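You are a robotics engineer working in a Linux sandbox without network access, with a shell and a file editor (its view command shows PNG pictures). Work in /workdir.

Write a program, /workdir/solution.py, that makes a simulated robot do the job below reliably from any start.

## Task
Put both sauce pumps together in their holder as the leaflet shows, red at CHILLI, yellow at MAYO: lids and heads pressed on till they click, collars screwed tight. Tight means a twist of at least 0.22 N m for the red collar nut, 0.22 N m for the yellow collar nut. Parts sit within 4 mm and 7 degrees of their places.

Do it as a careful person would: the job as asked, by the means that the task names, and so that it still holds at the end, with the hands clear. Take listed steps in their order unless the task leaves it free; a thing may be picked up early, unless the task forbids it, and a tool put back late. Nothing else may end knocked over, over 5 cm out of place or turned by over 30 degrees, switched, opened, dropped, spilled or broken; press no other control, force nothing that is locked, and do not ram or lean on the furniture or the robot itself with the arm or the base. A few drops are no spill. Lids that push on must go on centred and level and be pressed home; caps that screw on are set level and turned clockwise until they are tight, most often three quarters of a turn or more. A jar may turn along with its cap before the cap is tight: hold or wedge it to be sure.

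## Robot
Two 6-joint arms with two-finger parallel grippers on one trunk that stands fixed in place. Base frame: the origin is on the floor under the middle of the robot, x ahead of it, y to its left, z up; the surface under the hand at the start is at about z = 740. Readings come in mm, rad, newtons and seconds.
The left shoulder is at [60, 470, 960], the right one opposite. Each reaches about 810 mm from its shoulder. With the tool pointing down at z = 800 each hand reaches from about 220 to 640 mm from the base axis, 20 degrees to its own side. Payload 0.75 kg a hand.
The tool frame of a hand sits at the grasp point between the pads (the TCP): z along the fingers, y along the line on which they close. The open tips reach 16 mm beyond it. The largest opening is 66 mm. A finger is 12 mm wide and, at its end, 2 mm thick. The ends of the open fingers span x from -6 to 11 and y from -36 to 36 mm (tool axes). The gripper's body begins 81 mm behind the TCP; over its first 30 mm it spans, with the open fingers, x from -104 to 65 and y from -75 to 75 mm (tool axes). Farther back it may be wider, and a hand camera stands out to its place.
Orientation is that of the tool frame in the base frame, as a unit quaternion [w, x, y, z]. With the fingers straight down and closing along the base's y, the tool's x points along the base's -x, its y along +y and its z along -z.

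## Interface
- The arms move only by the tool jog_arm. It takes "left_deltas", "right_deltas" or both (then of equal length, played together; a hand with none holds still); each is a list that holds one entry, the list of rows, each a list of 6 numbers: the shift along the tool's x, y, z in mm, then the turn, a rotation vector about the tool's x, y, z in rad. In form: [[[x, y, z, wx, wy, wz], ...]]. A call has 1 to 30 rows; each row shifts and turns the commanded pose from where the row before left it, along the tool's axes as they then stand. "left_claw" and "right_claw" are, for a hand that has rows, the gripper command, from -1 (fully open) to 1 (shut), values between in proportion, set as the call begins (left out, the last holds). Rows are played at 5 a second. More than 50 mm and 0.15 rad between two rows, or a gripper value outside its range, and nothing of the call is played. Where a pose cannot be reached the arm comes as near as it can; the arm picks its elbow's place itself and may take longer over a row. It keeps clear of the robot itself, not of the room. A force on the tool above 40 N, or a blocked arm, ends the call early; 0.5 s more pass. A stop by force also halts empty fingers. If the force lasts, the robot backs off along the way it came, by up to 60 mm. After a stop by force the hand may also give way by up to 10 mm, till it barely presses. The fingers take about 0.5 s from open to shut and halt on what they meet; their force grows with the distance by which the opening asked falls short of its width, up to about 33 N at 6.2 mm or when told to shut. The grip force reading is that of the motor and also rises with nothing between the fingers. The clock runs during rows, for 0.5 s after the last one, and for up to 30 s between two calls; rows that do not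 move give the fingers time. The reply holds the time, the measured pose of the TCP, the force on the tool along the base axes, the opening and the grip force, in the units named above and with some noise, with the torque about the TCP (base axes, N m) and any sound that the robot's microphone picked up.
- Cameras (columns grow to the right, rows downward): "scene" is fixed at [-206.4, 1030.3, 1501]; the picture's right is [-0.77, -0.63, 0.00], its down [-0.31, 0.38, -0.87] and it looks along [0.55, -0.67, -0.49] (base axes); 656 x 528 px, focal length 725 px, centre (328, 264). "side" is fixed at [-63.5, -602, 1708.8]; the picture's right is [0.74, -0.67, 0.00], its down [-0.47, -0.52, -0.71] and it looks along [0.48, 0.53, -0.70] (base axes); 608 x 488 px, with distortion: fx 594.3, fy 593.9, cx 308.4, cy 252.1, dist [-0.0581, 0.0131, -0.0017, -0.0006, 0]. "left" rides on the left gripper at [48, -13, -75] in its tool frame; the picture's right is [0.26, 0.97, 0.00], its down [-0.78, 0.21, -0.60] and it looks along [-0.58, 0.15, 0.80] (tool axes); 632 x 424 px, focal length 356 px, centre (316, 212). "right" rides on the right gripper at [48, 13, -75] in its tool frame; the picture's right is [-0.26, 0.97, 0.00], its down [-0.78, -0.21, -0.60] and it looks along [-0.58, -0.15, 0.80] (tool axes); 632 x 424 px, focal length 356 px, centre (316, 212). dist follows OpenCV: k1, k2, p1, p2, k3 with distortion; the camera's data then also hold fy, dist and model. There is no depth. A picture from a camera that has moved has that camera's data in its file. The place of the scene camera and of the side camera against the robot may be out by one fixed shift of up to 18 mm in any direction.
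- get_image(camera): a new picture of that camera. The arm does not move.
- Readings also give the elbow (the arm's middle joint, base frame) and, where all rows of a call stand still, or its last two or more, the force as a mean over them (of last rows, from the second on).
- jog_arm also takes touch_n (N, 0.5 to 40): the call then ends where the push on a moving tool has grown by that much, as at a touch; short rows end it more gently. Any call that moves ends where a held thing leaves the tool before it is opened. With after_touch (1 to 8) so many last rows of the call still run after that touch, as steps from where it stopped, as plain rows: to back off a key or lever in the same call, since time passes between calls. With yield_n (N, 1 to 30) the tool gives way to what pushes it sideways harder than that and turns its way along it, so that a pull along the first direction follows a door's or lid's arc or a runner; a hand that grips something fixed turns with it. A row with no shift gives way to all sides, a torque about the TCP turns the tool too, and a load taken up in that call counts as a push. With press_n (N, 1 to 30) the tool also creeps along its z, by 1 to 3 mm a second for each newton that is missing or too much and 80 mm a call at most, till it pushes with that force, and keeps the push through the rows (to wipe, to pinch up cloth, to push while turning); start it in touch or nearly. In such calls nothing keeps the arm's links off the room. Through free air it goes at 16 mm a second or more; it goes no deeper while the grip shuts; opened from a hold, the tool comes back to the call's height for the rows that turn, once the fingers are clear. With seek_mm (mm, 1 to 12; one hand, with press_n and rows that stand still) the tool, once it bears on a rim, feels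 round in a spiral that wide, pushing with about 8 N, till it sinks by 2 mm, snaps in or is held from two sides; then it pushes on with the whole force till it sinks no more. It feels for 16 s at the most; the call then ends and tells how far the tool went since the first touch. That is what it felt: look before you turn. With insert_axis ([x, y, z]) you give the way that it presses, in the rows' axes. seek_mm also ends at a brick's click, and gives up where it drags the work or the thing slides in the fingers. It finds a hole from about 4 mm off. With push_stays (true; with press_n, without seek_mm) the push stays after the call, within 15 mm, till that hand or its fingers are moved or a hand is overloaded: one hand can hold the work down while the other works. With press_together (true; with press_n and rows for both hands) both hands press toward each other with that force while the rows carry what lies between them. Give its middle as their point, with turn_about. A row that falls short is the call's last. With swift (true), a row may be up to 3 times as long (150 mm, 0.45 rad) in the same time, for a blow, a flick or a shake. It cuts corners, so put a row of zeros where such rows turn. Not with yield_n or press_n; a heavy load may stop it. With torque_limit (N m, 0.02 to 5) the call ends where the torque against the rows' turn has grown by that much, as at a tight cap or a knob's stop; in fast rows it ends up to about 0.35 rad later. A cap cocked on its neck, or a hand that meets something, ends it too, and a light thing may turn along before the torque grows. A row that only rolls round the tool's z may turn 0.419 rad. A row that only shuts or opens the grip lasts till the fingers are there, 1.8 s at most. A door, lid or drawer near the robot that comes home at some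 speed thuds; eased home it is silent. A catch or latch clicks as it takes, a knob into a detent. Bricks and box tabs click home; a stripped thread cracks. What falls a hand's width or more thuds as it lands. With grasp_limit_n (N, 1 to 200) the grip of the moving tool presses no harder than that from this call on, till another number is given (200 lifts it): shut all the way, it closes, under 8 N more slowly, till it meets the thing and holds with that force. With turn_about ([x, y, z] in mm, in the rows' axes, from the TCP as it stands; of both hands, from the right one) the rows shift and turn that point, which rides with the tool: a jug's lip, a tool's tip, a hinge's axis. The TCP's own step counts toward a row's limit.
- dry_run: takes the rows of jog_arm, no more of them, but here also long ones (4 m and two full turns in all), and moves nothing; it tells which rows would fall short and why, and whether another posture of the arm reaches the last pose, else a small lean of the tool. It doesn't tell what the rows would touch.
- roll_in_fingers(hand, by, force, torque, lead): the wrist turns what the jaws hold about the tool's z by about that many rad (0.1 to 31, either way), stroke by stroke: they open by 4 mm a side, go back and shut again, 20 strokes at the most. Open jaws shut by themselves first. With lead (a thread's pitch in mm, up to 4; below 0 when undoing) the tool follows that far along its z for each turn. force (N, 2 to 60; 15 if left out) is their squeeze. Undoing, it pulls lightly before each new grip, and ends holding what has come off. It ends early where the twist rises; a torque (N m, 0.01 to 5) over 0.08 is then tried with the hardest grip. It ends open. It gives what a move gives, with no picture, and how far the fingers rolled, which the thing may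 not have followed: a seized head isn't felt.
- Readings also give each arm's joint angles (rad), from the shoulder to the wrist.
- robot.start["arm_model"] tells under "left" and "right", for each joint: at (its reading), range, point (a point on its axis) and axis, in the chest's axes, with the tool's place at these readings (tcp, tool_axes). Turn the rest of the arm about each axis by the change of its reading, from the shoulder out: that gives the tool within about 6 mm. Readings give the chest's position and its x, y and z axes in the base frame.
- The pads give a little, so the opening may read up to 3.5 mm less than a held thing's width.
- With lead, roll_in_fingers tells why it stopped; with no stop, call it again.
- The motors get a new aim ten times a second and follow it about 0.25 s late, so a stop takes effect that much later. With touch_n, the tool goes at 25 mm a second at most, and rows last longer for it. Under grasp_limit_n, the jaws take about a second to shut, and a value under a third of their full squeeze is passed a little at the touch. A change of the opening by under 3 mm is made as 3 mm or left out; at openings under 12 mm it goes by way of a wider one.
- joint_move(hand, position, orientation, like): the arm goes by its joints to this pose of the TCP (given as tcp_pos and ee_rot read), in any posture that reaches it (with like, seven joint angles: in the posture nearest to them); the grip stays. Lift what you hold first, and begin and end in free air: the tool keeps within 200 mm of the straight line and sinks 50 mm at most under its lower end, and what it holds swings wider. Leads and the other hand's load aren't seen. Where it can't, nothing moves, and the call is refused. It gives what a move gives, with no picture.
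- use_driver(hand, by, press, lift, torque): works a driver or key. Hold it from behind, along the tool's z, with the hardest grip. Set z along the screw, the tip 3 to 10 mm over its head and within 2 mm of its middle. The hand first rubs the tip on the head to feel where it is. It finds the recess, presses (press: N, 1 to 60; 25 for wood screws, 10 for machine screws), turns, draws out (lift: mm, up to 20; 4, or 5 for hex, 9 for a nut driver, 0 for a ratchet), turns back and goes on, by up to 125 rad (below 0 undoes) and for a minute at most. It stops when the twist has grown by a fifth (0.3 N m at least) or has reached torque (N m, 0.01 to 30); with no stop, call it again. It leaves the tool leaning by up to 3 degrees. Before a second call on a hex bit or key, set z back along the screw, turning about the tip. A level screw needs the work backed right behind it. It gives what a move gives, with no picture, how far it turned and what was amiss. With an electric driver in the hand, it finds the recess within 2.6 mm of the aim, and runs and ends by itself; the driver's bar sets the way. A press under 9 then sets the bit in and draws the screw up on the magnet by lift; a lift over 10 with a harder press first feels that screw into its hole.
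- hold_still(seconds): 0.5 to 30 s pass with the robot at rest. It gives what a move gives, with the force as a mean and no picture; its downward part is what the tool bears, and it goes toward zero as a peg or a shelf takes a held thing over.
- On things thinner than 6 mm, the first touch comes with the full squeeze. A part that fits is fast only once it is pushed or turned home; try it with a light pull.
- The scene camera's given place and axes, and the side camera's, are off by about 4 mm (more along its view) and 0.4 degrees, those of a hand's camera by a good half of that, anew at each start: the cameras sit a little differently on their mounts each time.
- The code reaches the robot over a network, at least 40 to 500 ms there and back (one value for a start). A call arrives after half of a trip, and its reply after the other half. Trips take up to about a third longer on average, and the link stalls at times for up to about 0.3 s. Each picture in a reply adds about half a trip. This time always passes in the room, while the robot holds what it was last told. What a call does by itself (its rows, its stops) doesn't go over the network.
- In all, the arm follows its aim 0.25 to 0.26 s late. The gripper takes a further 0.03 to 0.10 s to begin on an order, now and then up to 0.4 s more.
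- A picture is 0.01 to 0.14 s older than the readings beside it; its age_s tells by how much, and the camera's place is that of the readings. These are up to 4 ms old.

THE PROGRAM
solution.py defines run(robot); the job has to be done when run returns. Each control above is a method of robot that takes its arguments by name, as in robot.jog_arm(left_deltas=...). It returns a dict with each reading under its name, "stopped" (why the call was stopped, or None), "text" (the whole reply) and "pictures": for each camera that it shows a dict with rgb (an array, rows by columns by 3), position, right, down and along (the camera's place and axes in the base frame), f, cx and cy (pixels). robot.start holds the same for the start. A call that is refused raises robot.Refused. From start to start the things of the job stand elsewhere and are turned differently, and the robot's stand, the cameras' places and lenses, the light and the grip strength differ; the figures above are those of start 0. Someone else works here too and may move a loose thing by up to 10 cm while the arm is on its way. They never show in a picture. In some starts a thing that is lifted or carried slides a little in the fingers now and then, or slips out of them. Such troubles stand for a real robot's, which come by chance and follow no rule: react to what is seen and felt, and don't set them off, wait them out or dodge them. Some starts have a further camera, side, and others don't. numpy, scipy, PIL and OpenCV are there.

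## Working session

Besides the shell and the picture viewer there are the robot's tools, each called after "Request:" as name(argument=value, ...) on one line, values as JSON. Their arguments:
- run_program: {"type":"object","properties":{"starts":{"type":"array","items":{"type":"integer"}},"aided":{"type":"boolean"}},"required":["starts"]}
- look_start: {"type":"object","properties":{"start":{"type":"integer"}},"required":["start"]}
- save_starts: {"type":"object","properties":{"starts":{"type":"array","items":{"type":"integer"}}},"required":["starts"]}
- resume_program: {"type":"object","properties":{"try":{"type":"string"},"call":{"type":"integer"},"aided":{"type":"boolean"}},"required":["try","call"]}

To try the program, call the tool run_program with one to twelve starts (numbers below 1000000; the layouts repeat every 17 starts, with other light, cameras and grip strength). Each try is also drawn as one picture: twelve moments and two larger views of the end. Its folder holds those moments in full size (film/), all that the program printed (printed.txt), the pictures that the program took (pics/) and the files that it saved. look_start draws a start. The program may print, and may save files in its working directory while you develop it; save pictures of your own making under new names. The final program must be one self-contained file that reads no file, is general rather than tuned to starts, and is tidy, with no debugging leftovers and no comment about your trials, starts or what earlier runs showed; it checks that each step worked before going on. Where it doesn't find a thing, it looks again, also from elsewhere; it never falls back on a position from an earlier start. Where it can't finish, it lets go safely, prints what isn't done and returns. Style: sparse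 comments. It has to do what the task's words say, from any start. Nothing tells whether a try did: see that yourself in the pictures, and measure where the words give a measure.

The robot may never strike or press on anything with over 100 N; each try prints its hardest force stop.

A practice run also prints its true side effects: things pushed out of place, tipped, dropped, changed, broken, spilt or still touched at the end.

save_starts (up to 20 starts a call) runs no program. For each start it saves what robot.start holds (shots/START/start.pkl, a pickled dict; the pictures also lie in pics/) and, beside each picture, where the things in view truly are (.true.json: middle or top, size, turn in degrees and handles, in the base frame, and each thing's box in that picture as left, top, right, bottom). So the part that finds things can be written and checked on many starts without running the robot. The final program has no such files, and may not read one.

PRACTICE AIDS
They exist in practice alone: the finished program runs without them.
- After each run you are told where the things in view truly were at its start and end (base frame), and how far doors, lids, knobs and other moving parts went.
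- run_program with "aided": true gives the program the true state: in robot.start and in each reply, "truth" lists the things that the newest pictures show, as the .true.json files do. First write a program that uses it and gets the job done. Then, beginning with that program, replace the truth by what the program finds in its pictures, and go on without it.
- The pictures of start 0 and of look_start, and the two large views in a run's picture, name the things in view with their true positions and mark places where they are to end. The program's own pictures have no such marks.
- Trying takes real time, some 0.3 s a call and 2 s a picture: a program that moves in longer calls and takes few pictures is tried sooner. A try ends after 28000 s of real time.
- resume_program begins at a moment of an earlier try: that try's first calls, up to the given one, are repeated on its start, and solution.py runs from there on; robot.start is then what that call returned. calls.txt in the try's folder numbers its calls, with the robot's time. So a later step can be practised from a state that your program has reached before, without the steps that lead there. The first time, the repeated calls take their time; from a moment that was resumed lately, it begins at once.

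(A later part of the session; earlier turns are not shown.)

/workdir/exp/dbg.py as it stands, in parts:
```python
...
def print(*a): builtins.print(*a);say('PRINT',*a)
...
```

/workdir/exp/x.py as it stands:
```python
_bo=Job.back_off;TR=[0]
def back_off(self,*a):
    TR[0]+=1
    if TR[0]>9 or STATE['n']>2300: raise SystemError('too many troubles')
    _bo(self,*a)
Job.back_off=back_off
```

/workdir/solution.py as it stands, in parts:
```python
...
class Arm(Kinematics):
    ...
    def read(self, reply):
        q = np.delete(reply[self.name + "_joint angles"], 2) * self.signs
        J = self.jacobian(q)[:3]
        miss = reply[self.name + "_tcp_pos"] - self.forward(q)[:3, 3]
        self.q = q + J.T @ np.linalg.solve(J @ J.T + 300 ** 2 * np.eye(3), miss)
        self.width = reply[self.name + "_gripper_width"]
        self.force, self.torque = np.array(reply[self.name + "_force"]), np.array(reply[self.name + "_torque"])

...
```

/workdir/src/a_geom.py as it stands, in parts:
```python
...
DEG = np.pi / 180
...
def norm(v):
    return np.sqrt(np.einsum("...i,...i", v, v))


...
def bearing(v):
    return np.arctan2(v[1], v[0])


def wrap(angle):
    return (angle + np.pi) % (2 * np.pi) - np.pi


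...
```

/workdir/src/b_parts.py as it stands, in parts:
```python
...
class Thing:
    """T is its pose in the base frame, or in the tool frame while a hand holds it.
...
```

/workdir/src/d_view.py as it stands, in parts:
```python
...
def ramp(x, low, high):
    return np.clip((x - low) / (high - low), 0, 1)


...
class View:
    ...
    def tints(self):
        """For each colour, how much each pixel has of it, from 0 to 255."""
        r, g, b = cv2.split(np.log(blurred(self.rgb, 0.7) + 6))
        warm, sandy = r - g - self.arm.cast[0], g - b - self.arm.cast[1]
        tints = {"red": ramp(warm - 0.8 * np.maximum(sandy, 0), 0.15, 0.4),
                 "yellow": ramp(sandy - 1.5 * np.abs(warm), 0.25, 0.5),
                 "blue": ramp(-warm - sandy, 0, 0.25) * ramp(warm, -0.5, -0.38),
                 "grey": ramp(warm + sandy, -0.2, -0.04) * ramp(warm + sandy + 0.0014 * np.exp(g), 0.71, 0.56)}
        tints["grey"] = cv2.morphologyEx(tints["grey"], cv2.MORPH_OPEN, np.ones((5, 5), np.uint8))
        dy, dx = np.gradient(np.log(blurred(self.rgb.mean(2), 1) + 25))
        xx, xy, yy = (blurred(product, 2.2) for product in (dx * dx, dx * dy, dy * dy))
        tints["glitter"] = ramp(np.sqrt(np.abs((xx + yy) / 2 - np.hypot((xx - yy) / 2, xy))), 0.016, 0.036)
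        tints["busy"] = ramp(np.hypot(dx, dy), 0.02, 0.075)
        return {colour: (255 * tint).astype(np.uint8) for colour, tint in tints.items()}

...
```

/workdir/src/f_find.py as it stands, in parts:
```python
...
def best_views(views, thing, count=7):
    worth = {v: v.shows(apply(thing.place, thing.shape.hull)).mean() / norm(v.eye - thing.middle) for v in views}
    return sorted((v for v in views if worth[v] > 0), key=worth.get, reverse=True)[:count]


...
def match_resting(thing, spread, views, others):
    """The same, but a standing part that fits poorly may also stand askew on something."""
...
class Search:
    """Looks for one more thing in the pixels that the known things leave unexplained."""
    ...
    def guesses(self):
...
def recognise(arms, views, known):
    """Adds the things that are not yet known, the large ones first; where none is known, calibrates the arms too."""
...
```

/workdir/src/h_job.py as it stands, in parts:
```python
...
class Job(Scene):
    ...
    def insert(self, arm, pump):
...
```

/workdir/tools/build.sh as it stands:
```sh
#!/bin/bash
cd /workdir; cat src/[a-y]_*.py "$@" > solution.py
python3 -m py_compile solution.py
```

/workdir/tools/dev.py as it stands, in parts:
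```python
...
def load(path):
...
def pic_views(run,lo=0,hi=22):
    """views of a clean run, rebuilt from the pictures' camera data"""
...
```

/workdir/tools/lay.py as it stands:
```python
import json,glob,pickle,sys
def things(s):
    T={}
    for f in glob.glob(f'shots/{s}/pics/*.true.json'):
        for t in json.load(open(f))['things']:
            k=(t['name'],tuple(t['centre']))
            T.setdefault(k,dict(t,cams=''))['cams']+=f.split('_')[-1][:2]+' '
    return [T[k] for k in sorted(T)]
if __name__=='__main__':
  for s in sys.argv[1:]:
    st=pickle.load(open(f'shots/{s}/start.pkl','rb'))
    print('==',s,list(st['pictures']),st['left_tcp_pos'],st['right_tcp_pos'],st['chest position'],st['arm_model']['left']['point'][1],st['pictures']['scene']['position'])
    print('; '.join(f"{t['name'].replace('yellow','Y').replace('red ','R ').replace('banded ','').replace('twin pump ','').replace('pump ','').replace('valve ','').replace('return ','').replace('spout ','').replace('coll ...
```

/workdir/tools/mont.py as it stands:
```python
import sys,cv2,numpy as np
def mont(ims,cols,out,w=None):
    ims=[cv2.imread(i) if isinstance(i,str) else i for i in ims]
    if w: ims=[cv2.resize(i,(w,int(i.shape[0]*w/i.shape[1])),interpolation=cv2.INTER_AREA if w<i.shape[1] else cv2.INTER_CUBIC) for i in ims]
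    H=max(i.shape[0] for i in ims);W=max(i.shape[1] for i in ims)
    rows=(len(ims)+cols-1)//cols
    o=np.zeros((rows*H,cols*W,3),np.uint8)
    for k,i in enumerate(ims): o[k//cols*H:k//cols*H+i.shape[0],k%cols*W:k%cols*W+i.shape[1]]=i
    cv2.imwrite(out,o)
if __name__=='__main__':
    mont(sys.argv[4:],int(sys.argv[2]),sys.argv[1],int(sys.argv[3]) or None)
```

View /workdir/view/ext.png

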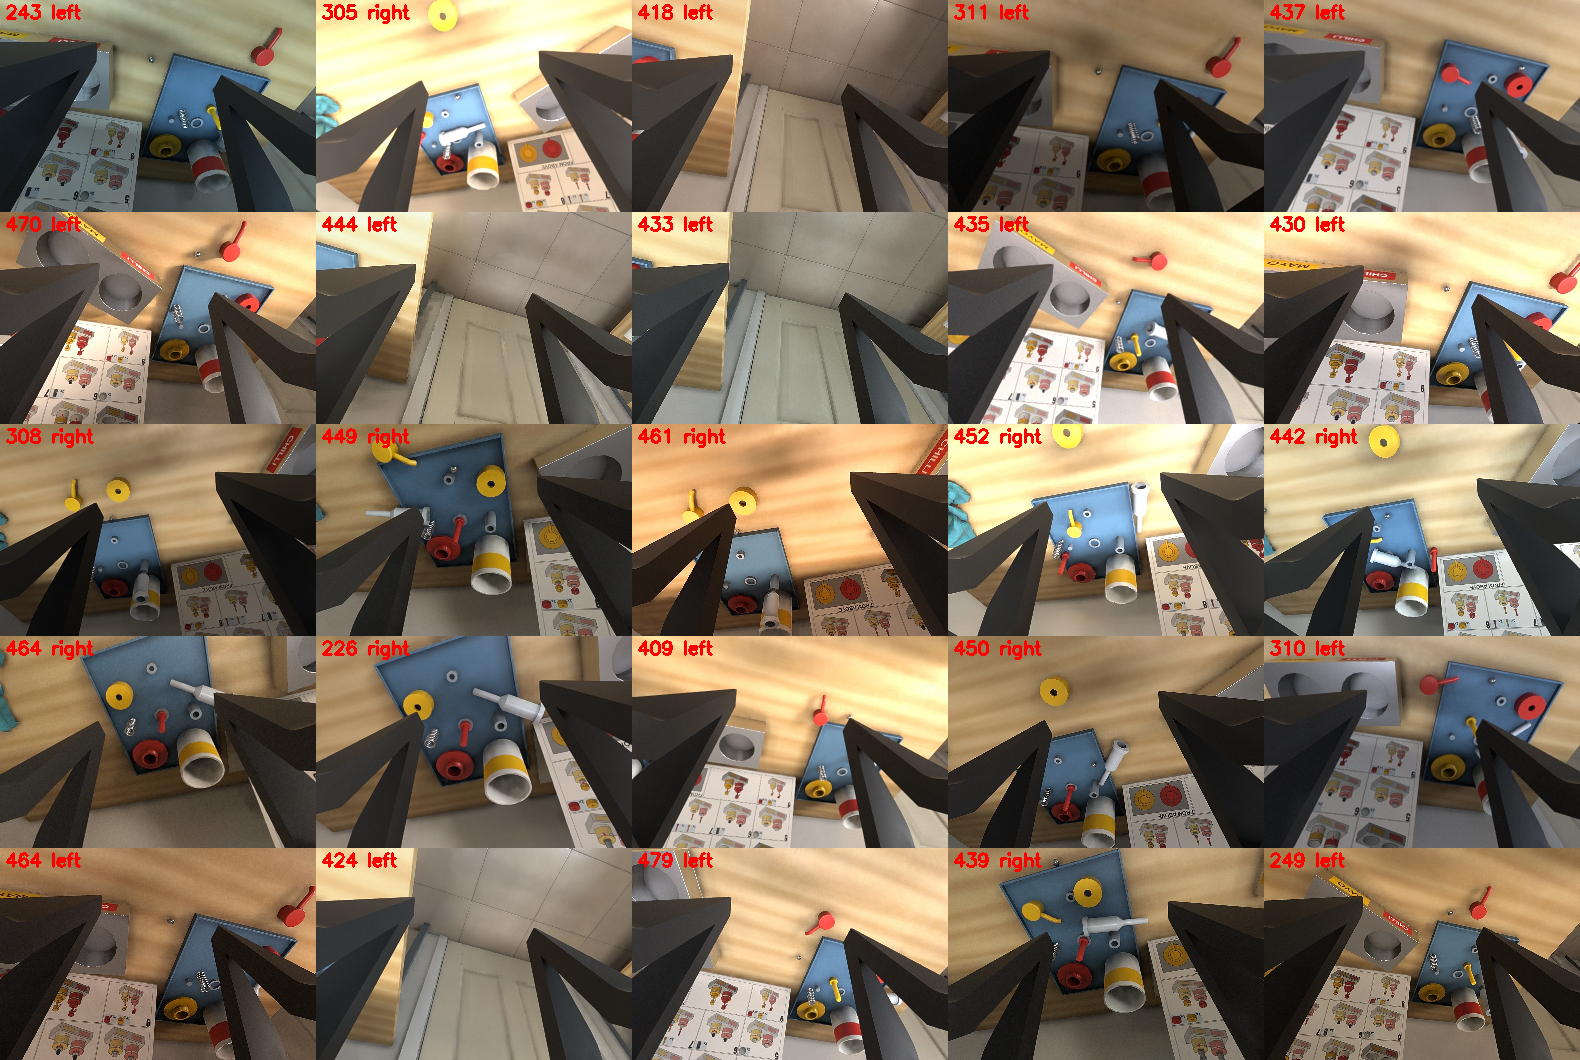

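```bash
cd /workdir; cat > /tmp/t305b.py <<'E'
import sys,os; sys.path.insert(0,'tools')
from dev import *
arms,V=pic_views('054_start305')
if not os.path.exists('/tmp/k305.pkl'):
    K=recognise(arms,V,[]);pickle.dump(([(a.errors,a.cast) for a in arms],[(t.kind,t.colour,t.T) for t in K]),open('/tmp/k305.pkl','wb'))
E,K=pickle.load(open('/tmp/k305.pkl','rb'));K=[Thing(*t) for t in K]
for a,(e,c) in zip(arms,E): a.errors,a.cast=e,c
S=Search(V,[t for t in K if t.kind not in('spring','ball')],'barrel','grey',rests)
for sc,T,sp in itertools.islice(S.guesses(),14):
    th=Thing('barrel','grey',T);print(round(sc,2),th.middle,round(match_resting(th,sp,best_views(V,th),S.known),2),th.middle)
ims=[cv2.resize(np.hstack([V[i].rgb[...,::-1],cv2.cvtColor(V[i].tints['grey'],8)]),None,fx=.6,fy=.6,interpolation=cv2.INTER_AREA) for i in(12,13,17,18,19,20)]
cv2.imwrite('view/305.png',np.vstack([np.hstack(ims[i:i+2]) for i in range(0,len(ims),2)]))
E
python3 /tmp/t305b.py
```

```text
0.38 [734.92 375.51 765.55] 0.3 [731.4  383.5  761.56]
0.35 [701.53 628.09 757.55] 0.23 [697.54 625.12 749.34]
0.34 [701.22 632.49 757.55] 0.21 [701.52 630.84 753.34]
0.33 [709.85 379.74 765.55] 0.21 [699.62 385.49 768.23]
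0.33 [ 586.09 -511.53  757.55] 0.12 [ 597.31 -502.67  749.68]
0.33 [702.15 628.26 757.55] 0.21 [706.58 630.96 755.75]
0.33 [ 586.09 -495.53  757.55] 0.13 [ 591.54 -493.3   759.13]
0.33 [718.28 367.51 765.55] 0.2 [718.8  369.24 759.89]
0.33 [701.08 632.49 757.55] 0.21 [702.96 631.11 753.03]
0.33 [709.72 632.49 757.55] 0.19 [710.22 630.86 756.1 ]
0.32 [365.72 624.49 757.55] 0.17 [363.69 622.1  756.39]
0.32 [709.66 628.13 757.55] 0.19 [711.45 630.23 756.36]
0.32 [ 586.13 -495.66  757.55] 0.1 [ 589.47 -492.18  757.78]
0.32 [709.53 380.09 765.55] 0.2 [715.34 379.1  761.56]
```

View /workdir/view/305.png

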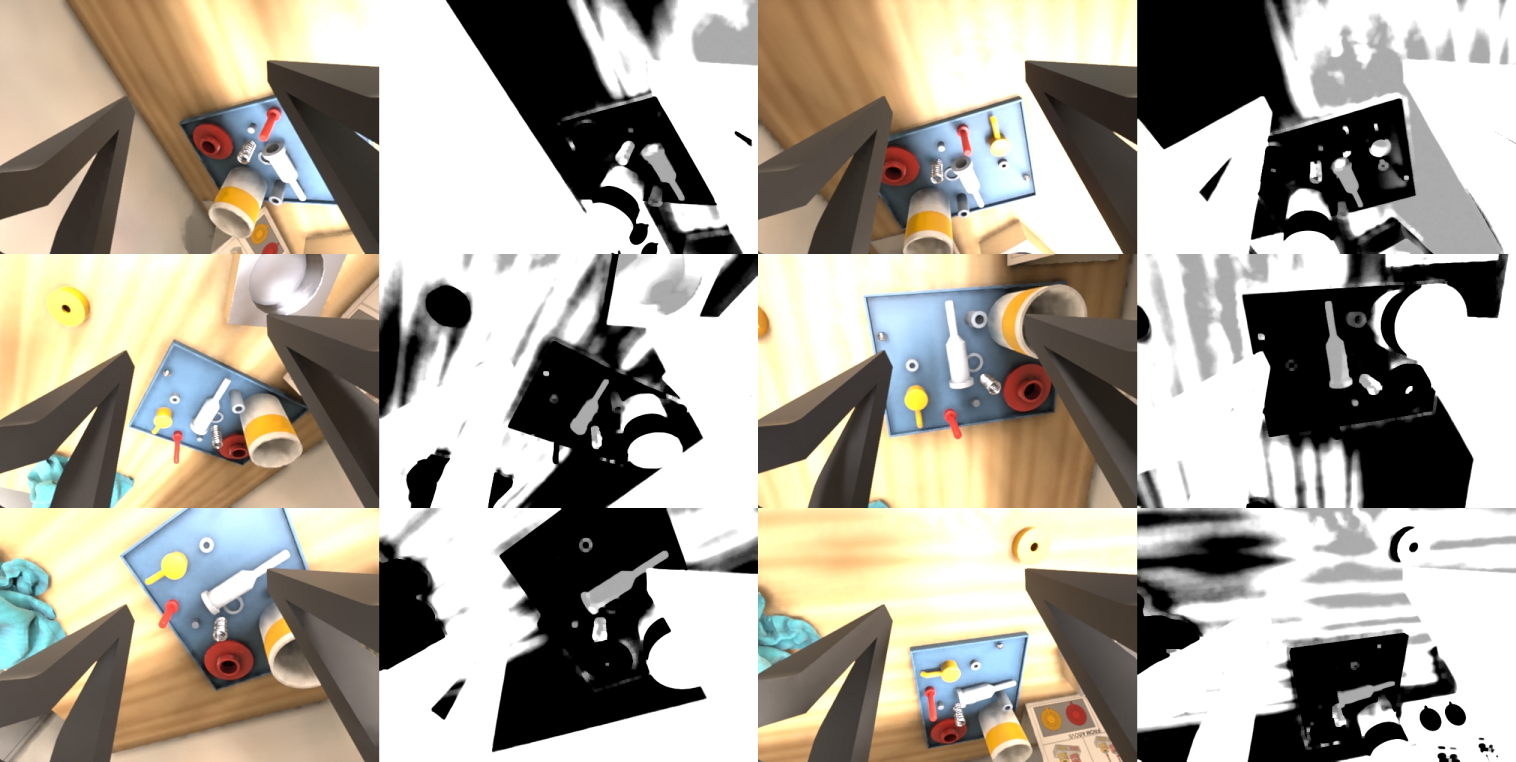

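```bash
cd /workdir; python3 - <<'E'
import sys; sys.path.insert(0,'tools'); from sub import sub
sub('src/d_view.py','''        warm, sandy = r - g - self.arm.cast[0], g - b - self.arm.cast[1]
''','''        overexposed = ramp(np.exp(r), 240, 258)
        warm, sandy = (hue - cast + (cast + 0.03) * overexposed for hue, cast in zip((r - g, g - b), self.arm.cast))
''')
E
cat > tools/det3.py <<'E'
import sys; sys.path.insert(0,'tools')
from dev import *
for s in sys.argv[1:]:
    r=glob.glob(f'runs/*_start{s}')[0][5:]
    arms,V=pic_views(r);n=int(s)%17
    TR=[Thing(*t) for t in pickle.load(open(f'runs/scene{102+n}.pkl','rb'))[2]]
    K=recognise(arms,V,[])
    near=lambda t:min([x for x in TR if x.kind==t.kind and x.colour==t.colour],key=lambda x:norm(x.middle-t.middle))
    g=np.median([near(t).middle-t.middle for t in K],0);err=lambda t:norm(near(t).middle-t.middle-g)
    H=[t for t in K if t.kind=='holder'];yaw=H and wrap(bearing(H[0].T[:3,0])-bearing(near(H[0]).T[:3,0]))/DEG
    print(s,len(K),np.round(yaw),[a.cast for a in arms],[(str(t),round(err(t))) for t in K if err(t)>10],flush=True)
E
export OMP_NUM_THREADS=1; time (python3 tools/det3.py 305 243 312 & python3 tools/det3.py 239 260 225; wait)
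```

```text
239 20 -0.0 [array([ 0.01, -0.01]), array([-0.01, -0.  ])] []
305 20 -0.0 [array([ 0.05, -0.02]), array([0.08, 0.02])] []
260 20 0.0 [array([-0.03, -0.07]), array([-0.01, -0.07])] []
243 20 0.0 [array([-0.21, -0.14]), array([ 0.  , -0.01])] []
225 20 0.0 [array([0.01, 0.  ]), array([0.03, 0.01])] []
312 20 -0.0 [array([0.01, 0.04]), array([ 0.01, -0.01])] []
real	3m20.004s
user	6m4.638s
sys	0m3.825s
```

```bash
cd /workdir; cat exp/dbg.py exp/x.py | head -120; cat tools/lg.sh; python3 - <<'E'
import cv2,numpy as np,glob
ims=[]
for s in (301,302,303,304,306,307,308,309,310,311,312):
    i=cv2.imread(f'runs/054_start{s}/film.png')[600:,640:]
    i=cv2.resize(i,(480,300),interpolation=cv2.INTER_AREA);cv2.putText(i,str(s),(5,290),0,.7,(0,0,255),2);ims.append(i)
ims.append(ims[0]*0)
cv2.imwrite('view/ends.png',np.vstack([np.hstack(ims[i:i+3]) for i in range(0,12,3)]))
E
```

```text
# ======== debugging only
import pickle, sys, time, traceback, builtins, resource
np.set_printoptions(suppress=True,linewidth=200,precision=1)
LOG=open('log.txt','w',buffering=1);DEPTH=[0];STATE=dict(truth=None,t=0,n=0,pics=0,fits=0);CALLS=[]
def say(*a): builtins.print(f"{STATE['n']:4d} "+' '*DEPTH[0],*a,file=LOG)
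def print(*a): builtins.print(*a);say('PRINT',*a)
def extra(r): return [t for t in r['text'].split('\n') if not t.startswith(('time','left_','right_','chest','left joints','right joints','stop'))]
def lean_of(a): return angle_between(a.tool[:3,2],-Z)/DEG
def truth_of(t):
    c=[x for x in STATE['truth'] or [] if x['name'].endswith(t.kind) and (t.colour not in WELLS or x['name'].startswith(t.colour))]
    if not c: return ''
    x=min(c,key=lambda x:norm(np.array(x['centre'])-t.middle));return f"truth d{np.array(x['centre'])-t.middle} y{x['yaw']:.0f} t{x['tilt']}"
_call=Arm.call
def call(self,control,**k):
    r=_call(self,control,**k);STATE.update(t=r['time'])
    if r.get('truth'): STATE['truth']=r['truth']
    if control=='get_image': return r
    if extra(r) or r['stopped']: say('!!',self.name,control,r['stopped'],extra(r),self.tool[:3,3],self.width)
    CALLS.append(dict(n=STATE['n'],h=self.name,aim=self.inverse(self.aim),q=self.q,F=self.force,M=self.torque,t=r['time'],w=self.width,way=self.way,trim=self.trim.copy(),by=[f.name for f in traceback.extract_stack()[-9:-2] if f.name!='g']))
    if STATE.get('verbose'): say('  >',self.tool[:3,3],self.force,self.torque*100,self.width,*[truth_of(t) for t in STATE['verbose']])
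    return r
Arm.call=call
_look=Arm.look
def look(self):
    v=_look(self);v.n=STATE['n'];return v
Arm.look=look
def pack(v): return dict(n=v.n,h=v.arm.name,q=v.q,mount=v.mount,f=v.f,centre=v.centre,other_q=v.other_q,clear=cv2.imencode('.png',v.clear)[1])
def crop(v,ts,things,n=300):
    t=ts[0];u=v.project(apply(v.frame_of(t)@t.T,t.shape.hull));u=np.clip(u,0,[632,424]);c=(u.min(0)+u.max(0))/2;s=n/((u.max(0)-u.min(0)).max()*1.3+70)
    M=np.array([[-s,0,n/2+s*c[0]],[0,-s,n/2+s*c[1]]]);o=cv2.warpAffine((255*(v.rgb[...,::-1]/255)**.7).astype(np.uint8),M,(n,n),flags=cv2.INTER_CUBIC)
    for t,col in zip(ts,[(0,255,0)]+[(255,255,0)]*9):
        for x in v.outline(t,things,6)[1]: cv2.circle(o,tuple(np.rint((M[:,:2]@x+M[:,2])*16).astype(int)),11,col,-1,cv2.LINE_AA,4)
    cv2.putText(o,str(v.n),(3,14),0,.5,(255,0,255),1);return o
def snapshot(tag,ts,views,before):
    J=STATE['job'];os.makedirs('dbg',exist_ok=True);name=f"dbg/{STATE['n']:04d}_{tag}_{ts[0].kind}"
    if views: cv2.imwrite(name+'.jpg',np.hstack([crop(v,ts,J.things) for v in views[:3]]))
    pickle.dump(dict(views=[pack(v) for v in views],errors=[a.errors for a in J.arms],cast=[a.cast for a in J.arms],drift=[a.drift for a in J.arms],ts=[J.things.index(t) for t in ts],before=before,
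        things=[(t.kind,t.colour,t.T,t.hand and t.hand.name) for t in J.things],truth=STATE['truth']),open(name+'.pkl','wb'))
_fit,_match=fit,match
def fit(spreads,views,*a,**k):
    by=sys._getframe(1).f_code.co_name;r=_fit(spreads,views,*a,**k)
    if by=='track': by=sys._getframe(2).f_code.co_name
    if by=='check_surroundings': say('around',*[f'{t.kind} {s:.2f}/{n:.0f}' for t,(s,n) in r.items() if n>15 and s<.35])
    elif by not in('match','recognise'):
        B=STATE['before'];J=STATE['job']
        say('fit',' | '.join(f"{t.kind} {r[t][0]:.2f}/{r[t][1]:.0f} d{offset(t.T,B[J.things.index(t)])/[1,1,1,DEG,DEG,DEG]}" for t in spreads),'slack',*[v.slack[:3] for v in views]);snapshot(by,list(spreads),views,B)
        if STATE['truth']: say('   ',' | '.join(f"{t.kind} T{angle_between(t.axis,Z)/DEG:.0f} {truth_of(t)}" for t in spreads))
    return r
def match(t,spread,views,*a,**k):
    by=sys._getframe(1).f_code.co_name;b=t.T;r=_match(t,spread,views,*a,**k)
    if by=='match_resting': by=sys._getframe(2).f_code.co_name
    if by=='likeliest_pose': say(f'rival {t} {r:.2f}/{sum(len(v.outline(t,a[0])[0]) for v in views)} T{t.tilt/DEG:.0f}',truth_of(t))
    elif by!='best':
        say(f'match {t} {r:.2f} d{offset(t.T,b)/[1,1,1,DEG,DEG,DEG]}',truth_of(t))
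        if by=='confirm': snapshot(by,[t],views,STATE['before'])
    return r
_gl=gleams
def gleams(k,b,v):
    q=np.quantile;o=[]
    def f(*a): o.append(q(*a));return o[-1]
    np.quantile=f
    try: _gl('ball',b,v);_gl('spring',b,v)
    finally: np.quantile=q
    say('gleams',k,[round(float(x),2) for x in o]);return _gl(k,b,v)
def wrap_method(cls,name,after=None):
    f=getattr(cls,name)
    def g(self,*a,**k):
        if name=='install' and a[0]==globals().get('STOP_AT'): raise Trouble('stop')
        if name in('install','feed','fasten','insert','tighten'): save(self,name)
        if cls.__name__=='Job': STATE['job']=self;STATE['before']=[t.T for t in self.things]
        args=' '.join(x.name if isinstance(x,Arm) else str(x) for x in a if isinstance(x,(Arm,Thing,str,int,float)))
        if not after: say(name,args,f"[t={STATE['t']:.0f}]" if DEPTH[0]==0 else '')
        DEPTH[0]+=1;n=STATE['n']
        if name in VERBOSE:
            t=a[0] if isinstance(a[0],Thing) else a[0].held;STATE['verbose']=[x for x in self.things if t and x.colour==t.colour and x.kind in(t.kind,'lid')]
        try: r=f(self,*a,**k)
        finally:
            DEPTH[0]-=1
            if name in VERBOSE: STATE['verbose']=None
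        if after: say(name,args,f"({STATE['n']-n})",after(self,a,k,r))
        return r
    setattr(cls,name,g)
VERBOSE=('tighten','press')
for _n in 'install hand_over fit_part take_stock fasten locate take set_down insert feed press screw tighten survey back_off press_home aim_spout'.split():
    if hasattr(Job,_n): wrap_method(Job,_n)
wrap_method(Job,'inspect',lambda s,a,k,r:f'lean {lean_of(a[0]):.0f}')
wrap_method(Job,'confirm',lambda s,a,k,r:r)
wrap_method(Job,'check_seat',lambda s,a,k,r:f'{r} {offset(a[1].T,a[2].seat(a[1].kind))/[1,1,1,DEG,DEG,DEG]}')
wrap_method(Job,'begin',lambda s,a,k,r:f'{a[0].arm.name} {a[0].angle/DEG:.0f} lean {lean_of(a[0].arm):.0f}')
wrap_method(Job,'touch',lambda s,a,k,r:f'{a[0].arm.name} lean {lean_of(a[0].arm):.0f}')
wrap_method(Job,'shut',lambda s,a,k,r:a[0].width)
wrap_method(Arm,'dip',lambda s,a,k,r:f'{r:.1f} F{s.force} '+(truth_of(s.held) if s.held else ''))
wrap_method(Job,'reach_round',lambda s,a,k,r:f'lean {lean_of(a[0]):.0f} miss {a[0].miss(a[1],10*Z)[:3]}')
wrap_method(Arm,'settle',lambda s,a,k,r:s.miss(a[0],a[1] if len(a)>1 else 16*Z)/[1,1,1,DEG,DEG,DEG])
wrap_method(Arm,'descend',lambda s,a,k,r:f'{s.miss(a[0],a[1])[:3]} F{s.force} '+(truth_of(s.held) if s.held else ''))
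wrap_method(Search,'best',lambda s,a,k,r:f'{r} {r.middle}' if r else None)
def save(J,tag):
    os.makedirs('state',exist_ok=True)
    pickle.dump(dict(arms=[{k:v for k,v in vars(a).items() if k not in('other','held','robot')} for a in J.arms],
        things=[(t.kind,t.colour,t.T,t.sure,t.hand and t.hand.name,t.grip and tuple(t.grip)) for t in J.things],fast=[t.fast for t in J.things],setter=[t.setter and t.setter.name for t in J.things],
        pumps=[{k:J.things.index(t) for k,t in p.parts.items()} for p in J.pumps]),open(f"state/{STATE['n']}_{tag}.pkl",'wb'))
def restore(robot,path):
    D=pickle.load(open('/workdir/'+path,'rb'));robot.start=pickle.load(open('/workdir/shots/2/start.pkl','rb'));J=Job(robot);A={a.name:a for a in J.arms}
    for a,d in zip(J.arms,D['arms']): vars(a).update(d)
    for k,c,T,sure,h,g in D['things']:
        t=Thing(k,c,T);t.sure,t.hand,t.grip=sure,A.get(h),g and Grip(*(*g,False)[:5]);J.things.append(t)
        if h: A[h].held=t
    for t,f in zip(J.things,D.get('fast',())): t.fast=f
    J.holder=J.all('holder')[0];J.pumps=[Pump(c,J.holder) for c in WELLS]
    for p,d in zip(J.pumps,D['pumps']): p.parts={k:J.things[i] for k,i in d.items()}
    for t,h in zip(J.things,D.get('setter') or [t in J.fitted() and 'left' for t in J.things]): t.setter=A.get(h)
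    J.stale=False
    STATE.update(n=int(path.split('/')[-1].split('_')[0]),job=J,before=[t.T for t in J.things]);return J
class Counted:
    def __init__(s,robot): s.real,s.start,s.Refused=robot,robot.start,robot.Refused
    def __getattr__(s,name):
        def f(**k):
            STATE['n']+=1;return getattr(s.real,name)(**k)
#!/bin/bash
# lg.sh run from to [width]: squeezed log lines between two call numbers
awk -v a=$2 -v b=$3 '$1+0>=a && $1+0<=b' /workdir/runs/$1/log.txt | sed 's/ slack.*//; s/\[ */[/g; s/ *\]/]/g; s/  */ /g; s/truth d/T/g; s/\.[0-9]\{5,\}//g' | sed 's/^ //' | cut -c1-${4:-150}
```

View /workdir/view/ends.png

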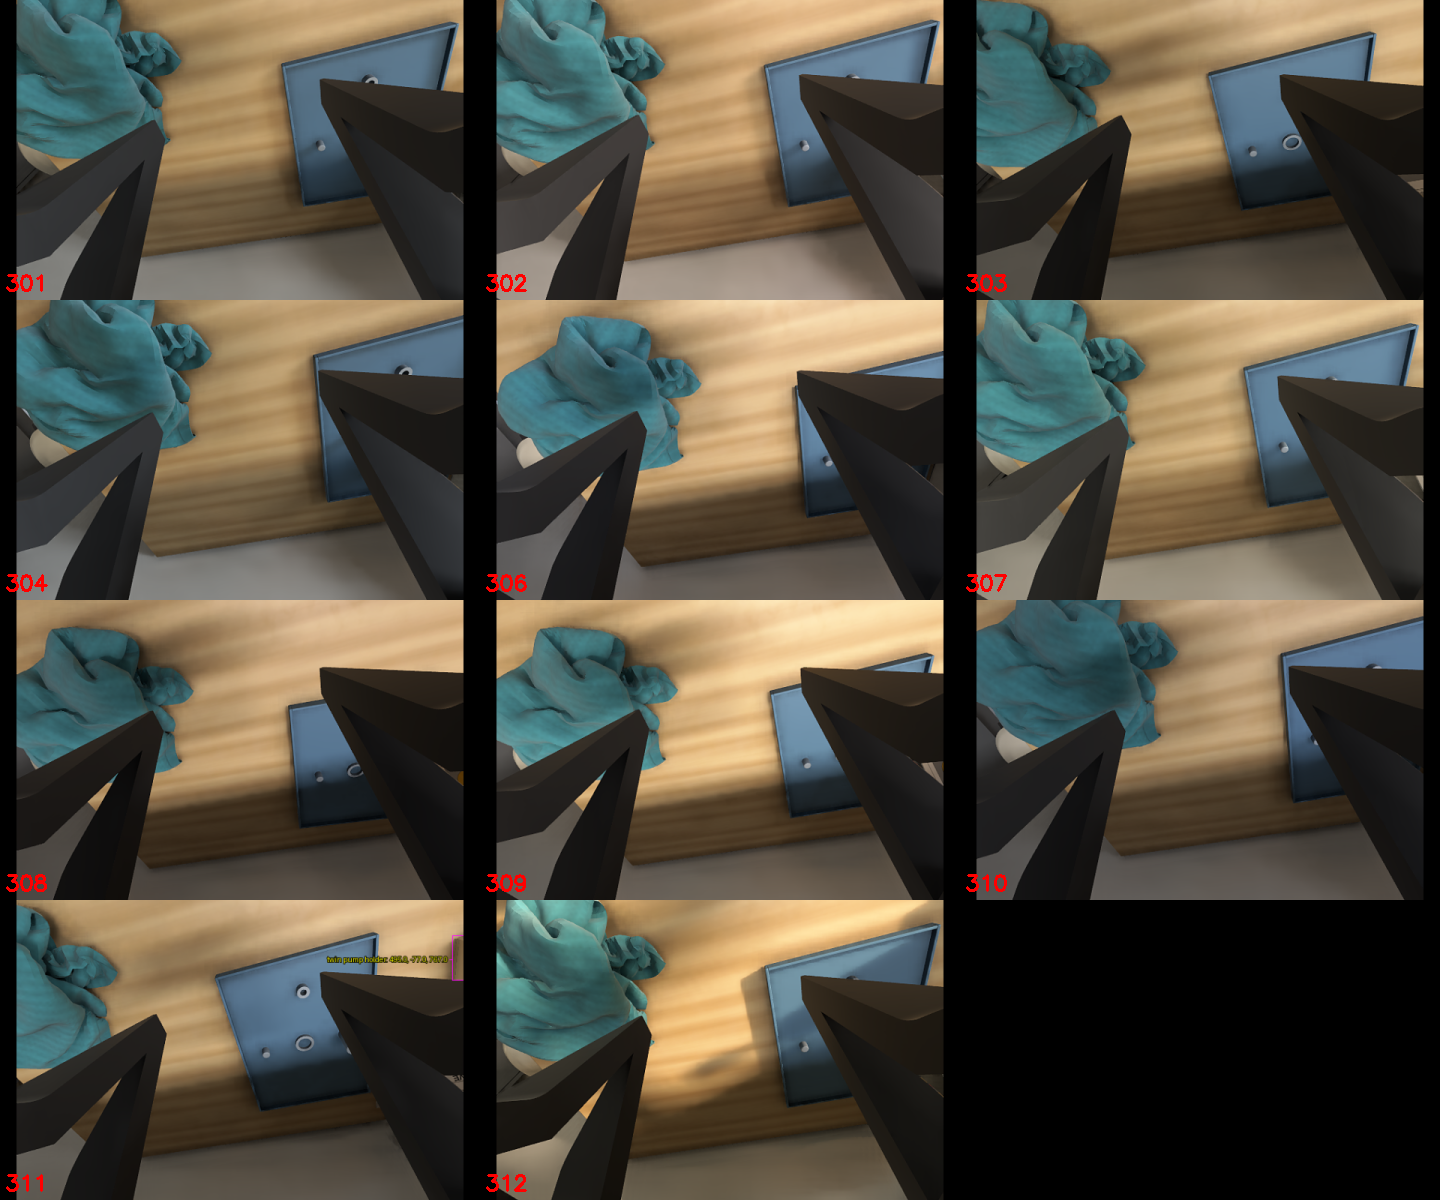

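```bash
cd /workdir; python3 - <<'E'
import cv2,numpy as np,glob
ims=[]
for s in (301,302,303,304,306,307,308,309,310,311,312):
    f=sorted(glob.glob(f'runs/054_start{s}/pics/*.png'), key=lambda f:int(f.split('/')[-1].split('_')[0]))[-1]
    i=cv2.imread(f)[::-1,::-1][60:,100:532];i=(255*(i/255)**.7).astype(np.uint8)
    i=cv2.resize(i,None,fx=.75,fy=.75,interpolation=cv2.INTER_AREA);cv2.putText(i,str(s),(5,20),0,.7,(0,0,255),2);ims.append(i)
ims.append(ims[0]*0)
cv2.imwrite('view/ends.png',np.vstack([np.hstack(ims[i:i+4]) for i in range(0,12,4)]))
E
cat exp/x.py; tools/build.sh && python3 tools/mock.py 114 | tail -4; tools/build.sh exp/dbg.py exp/x.py; python3 -c "import ast;ast.parse(open('solution.py').read())"
```

```text
_bo=Job.back_off;TR=[0]
def back_off(self,*a):
    TR[0]+=1
    if TR[0]>9 or STATE['n']>2300: raise SystemError('too many troubles')
    _bo(self,*a)
Job.back_off=back_off
The red pump is assembled.
The yellow pump is assembled.
calls [1090, 162]
```

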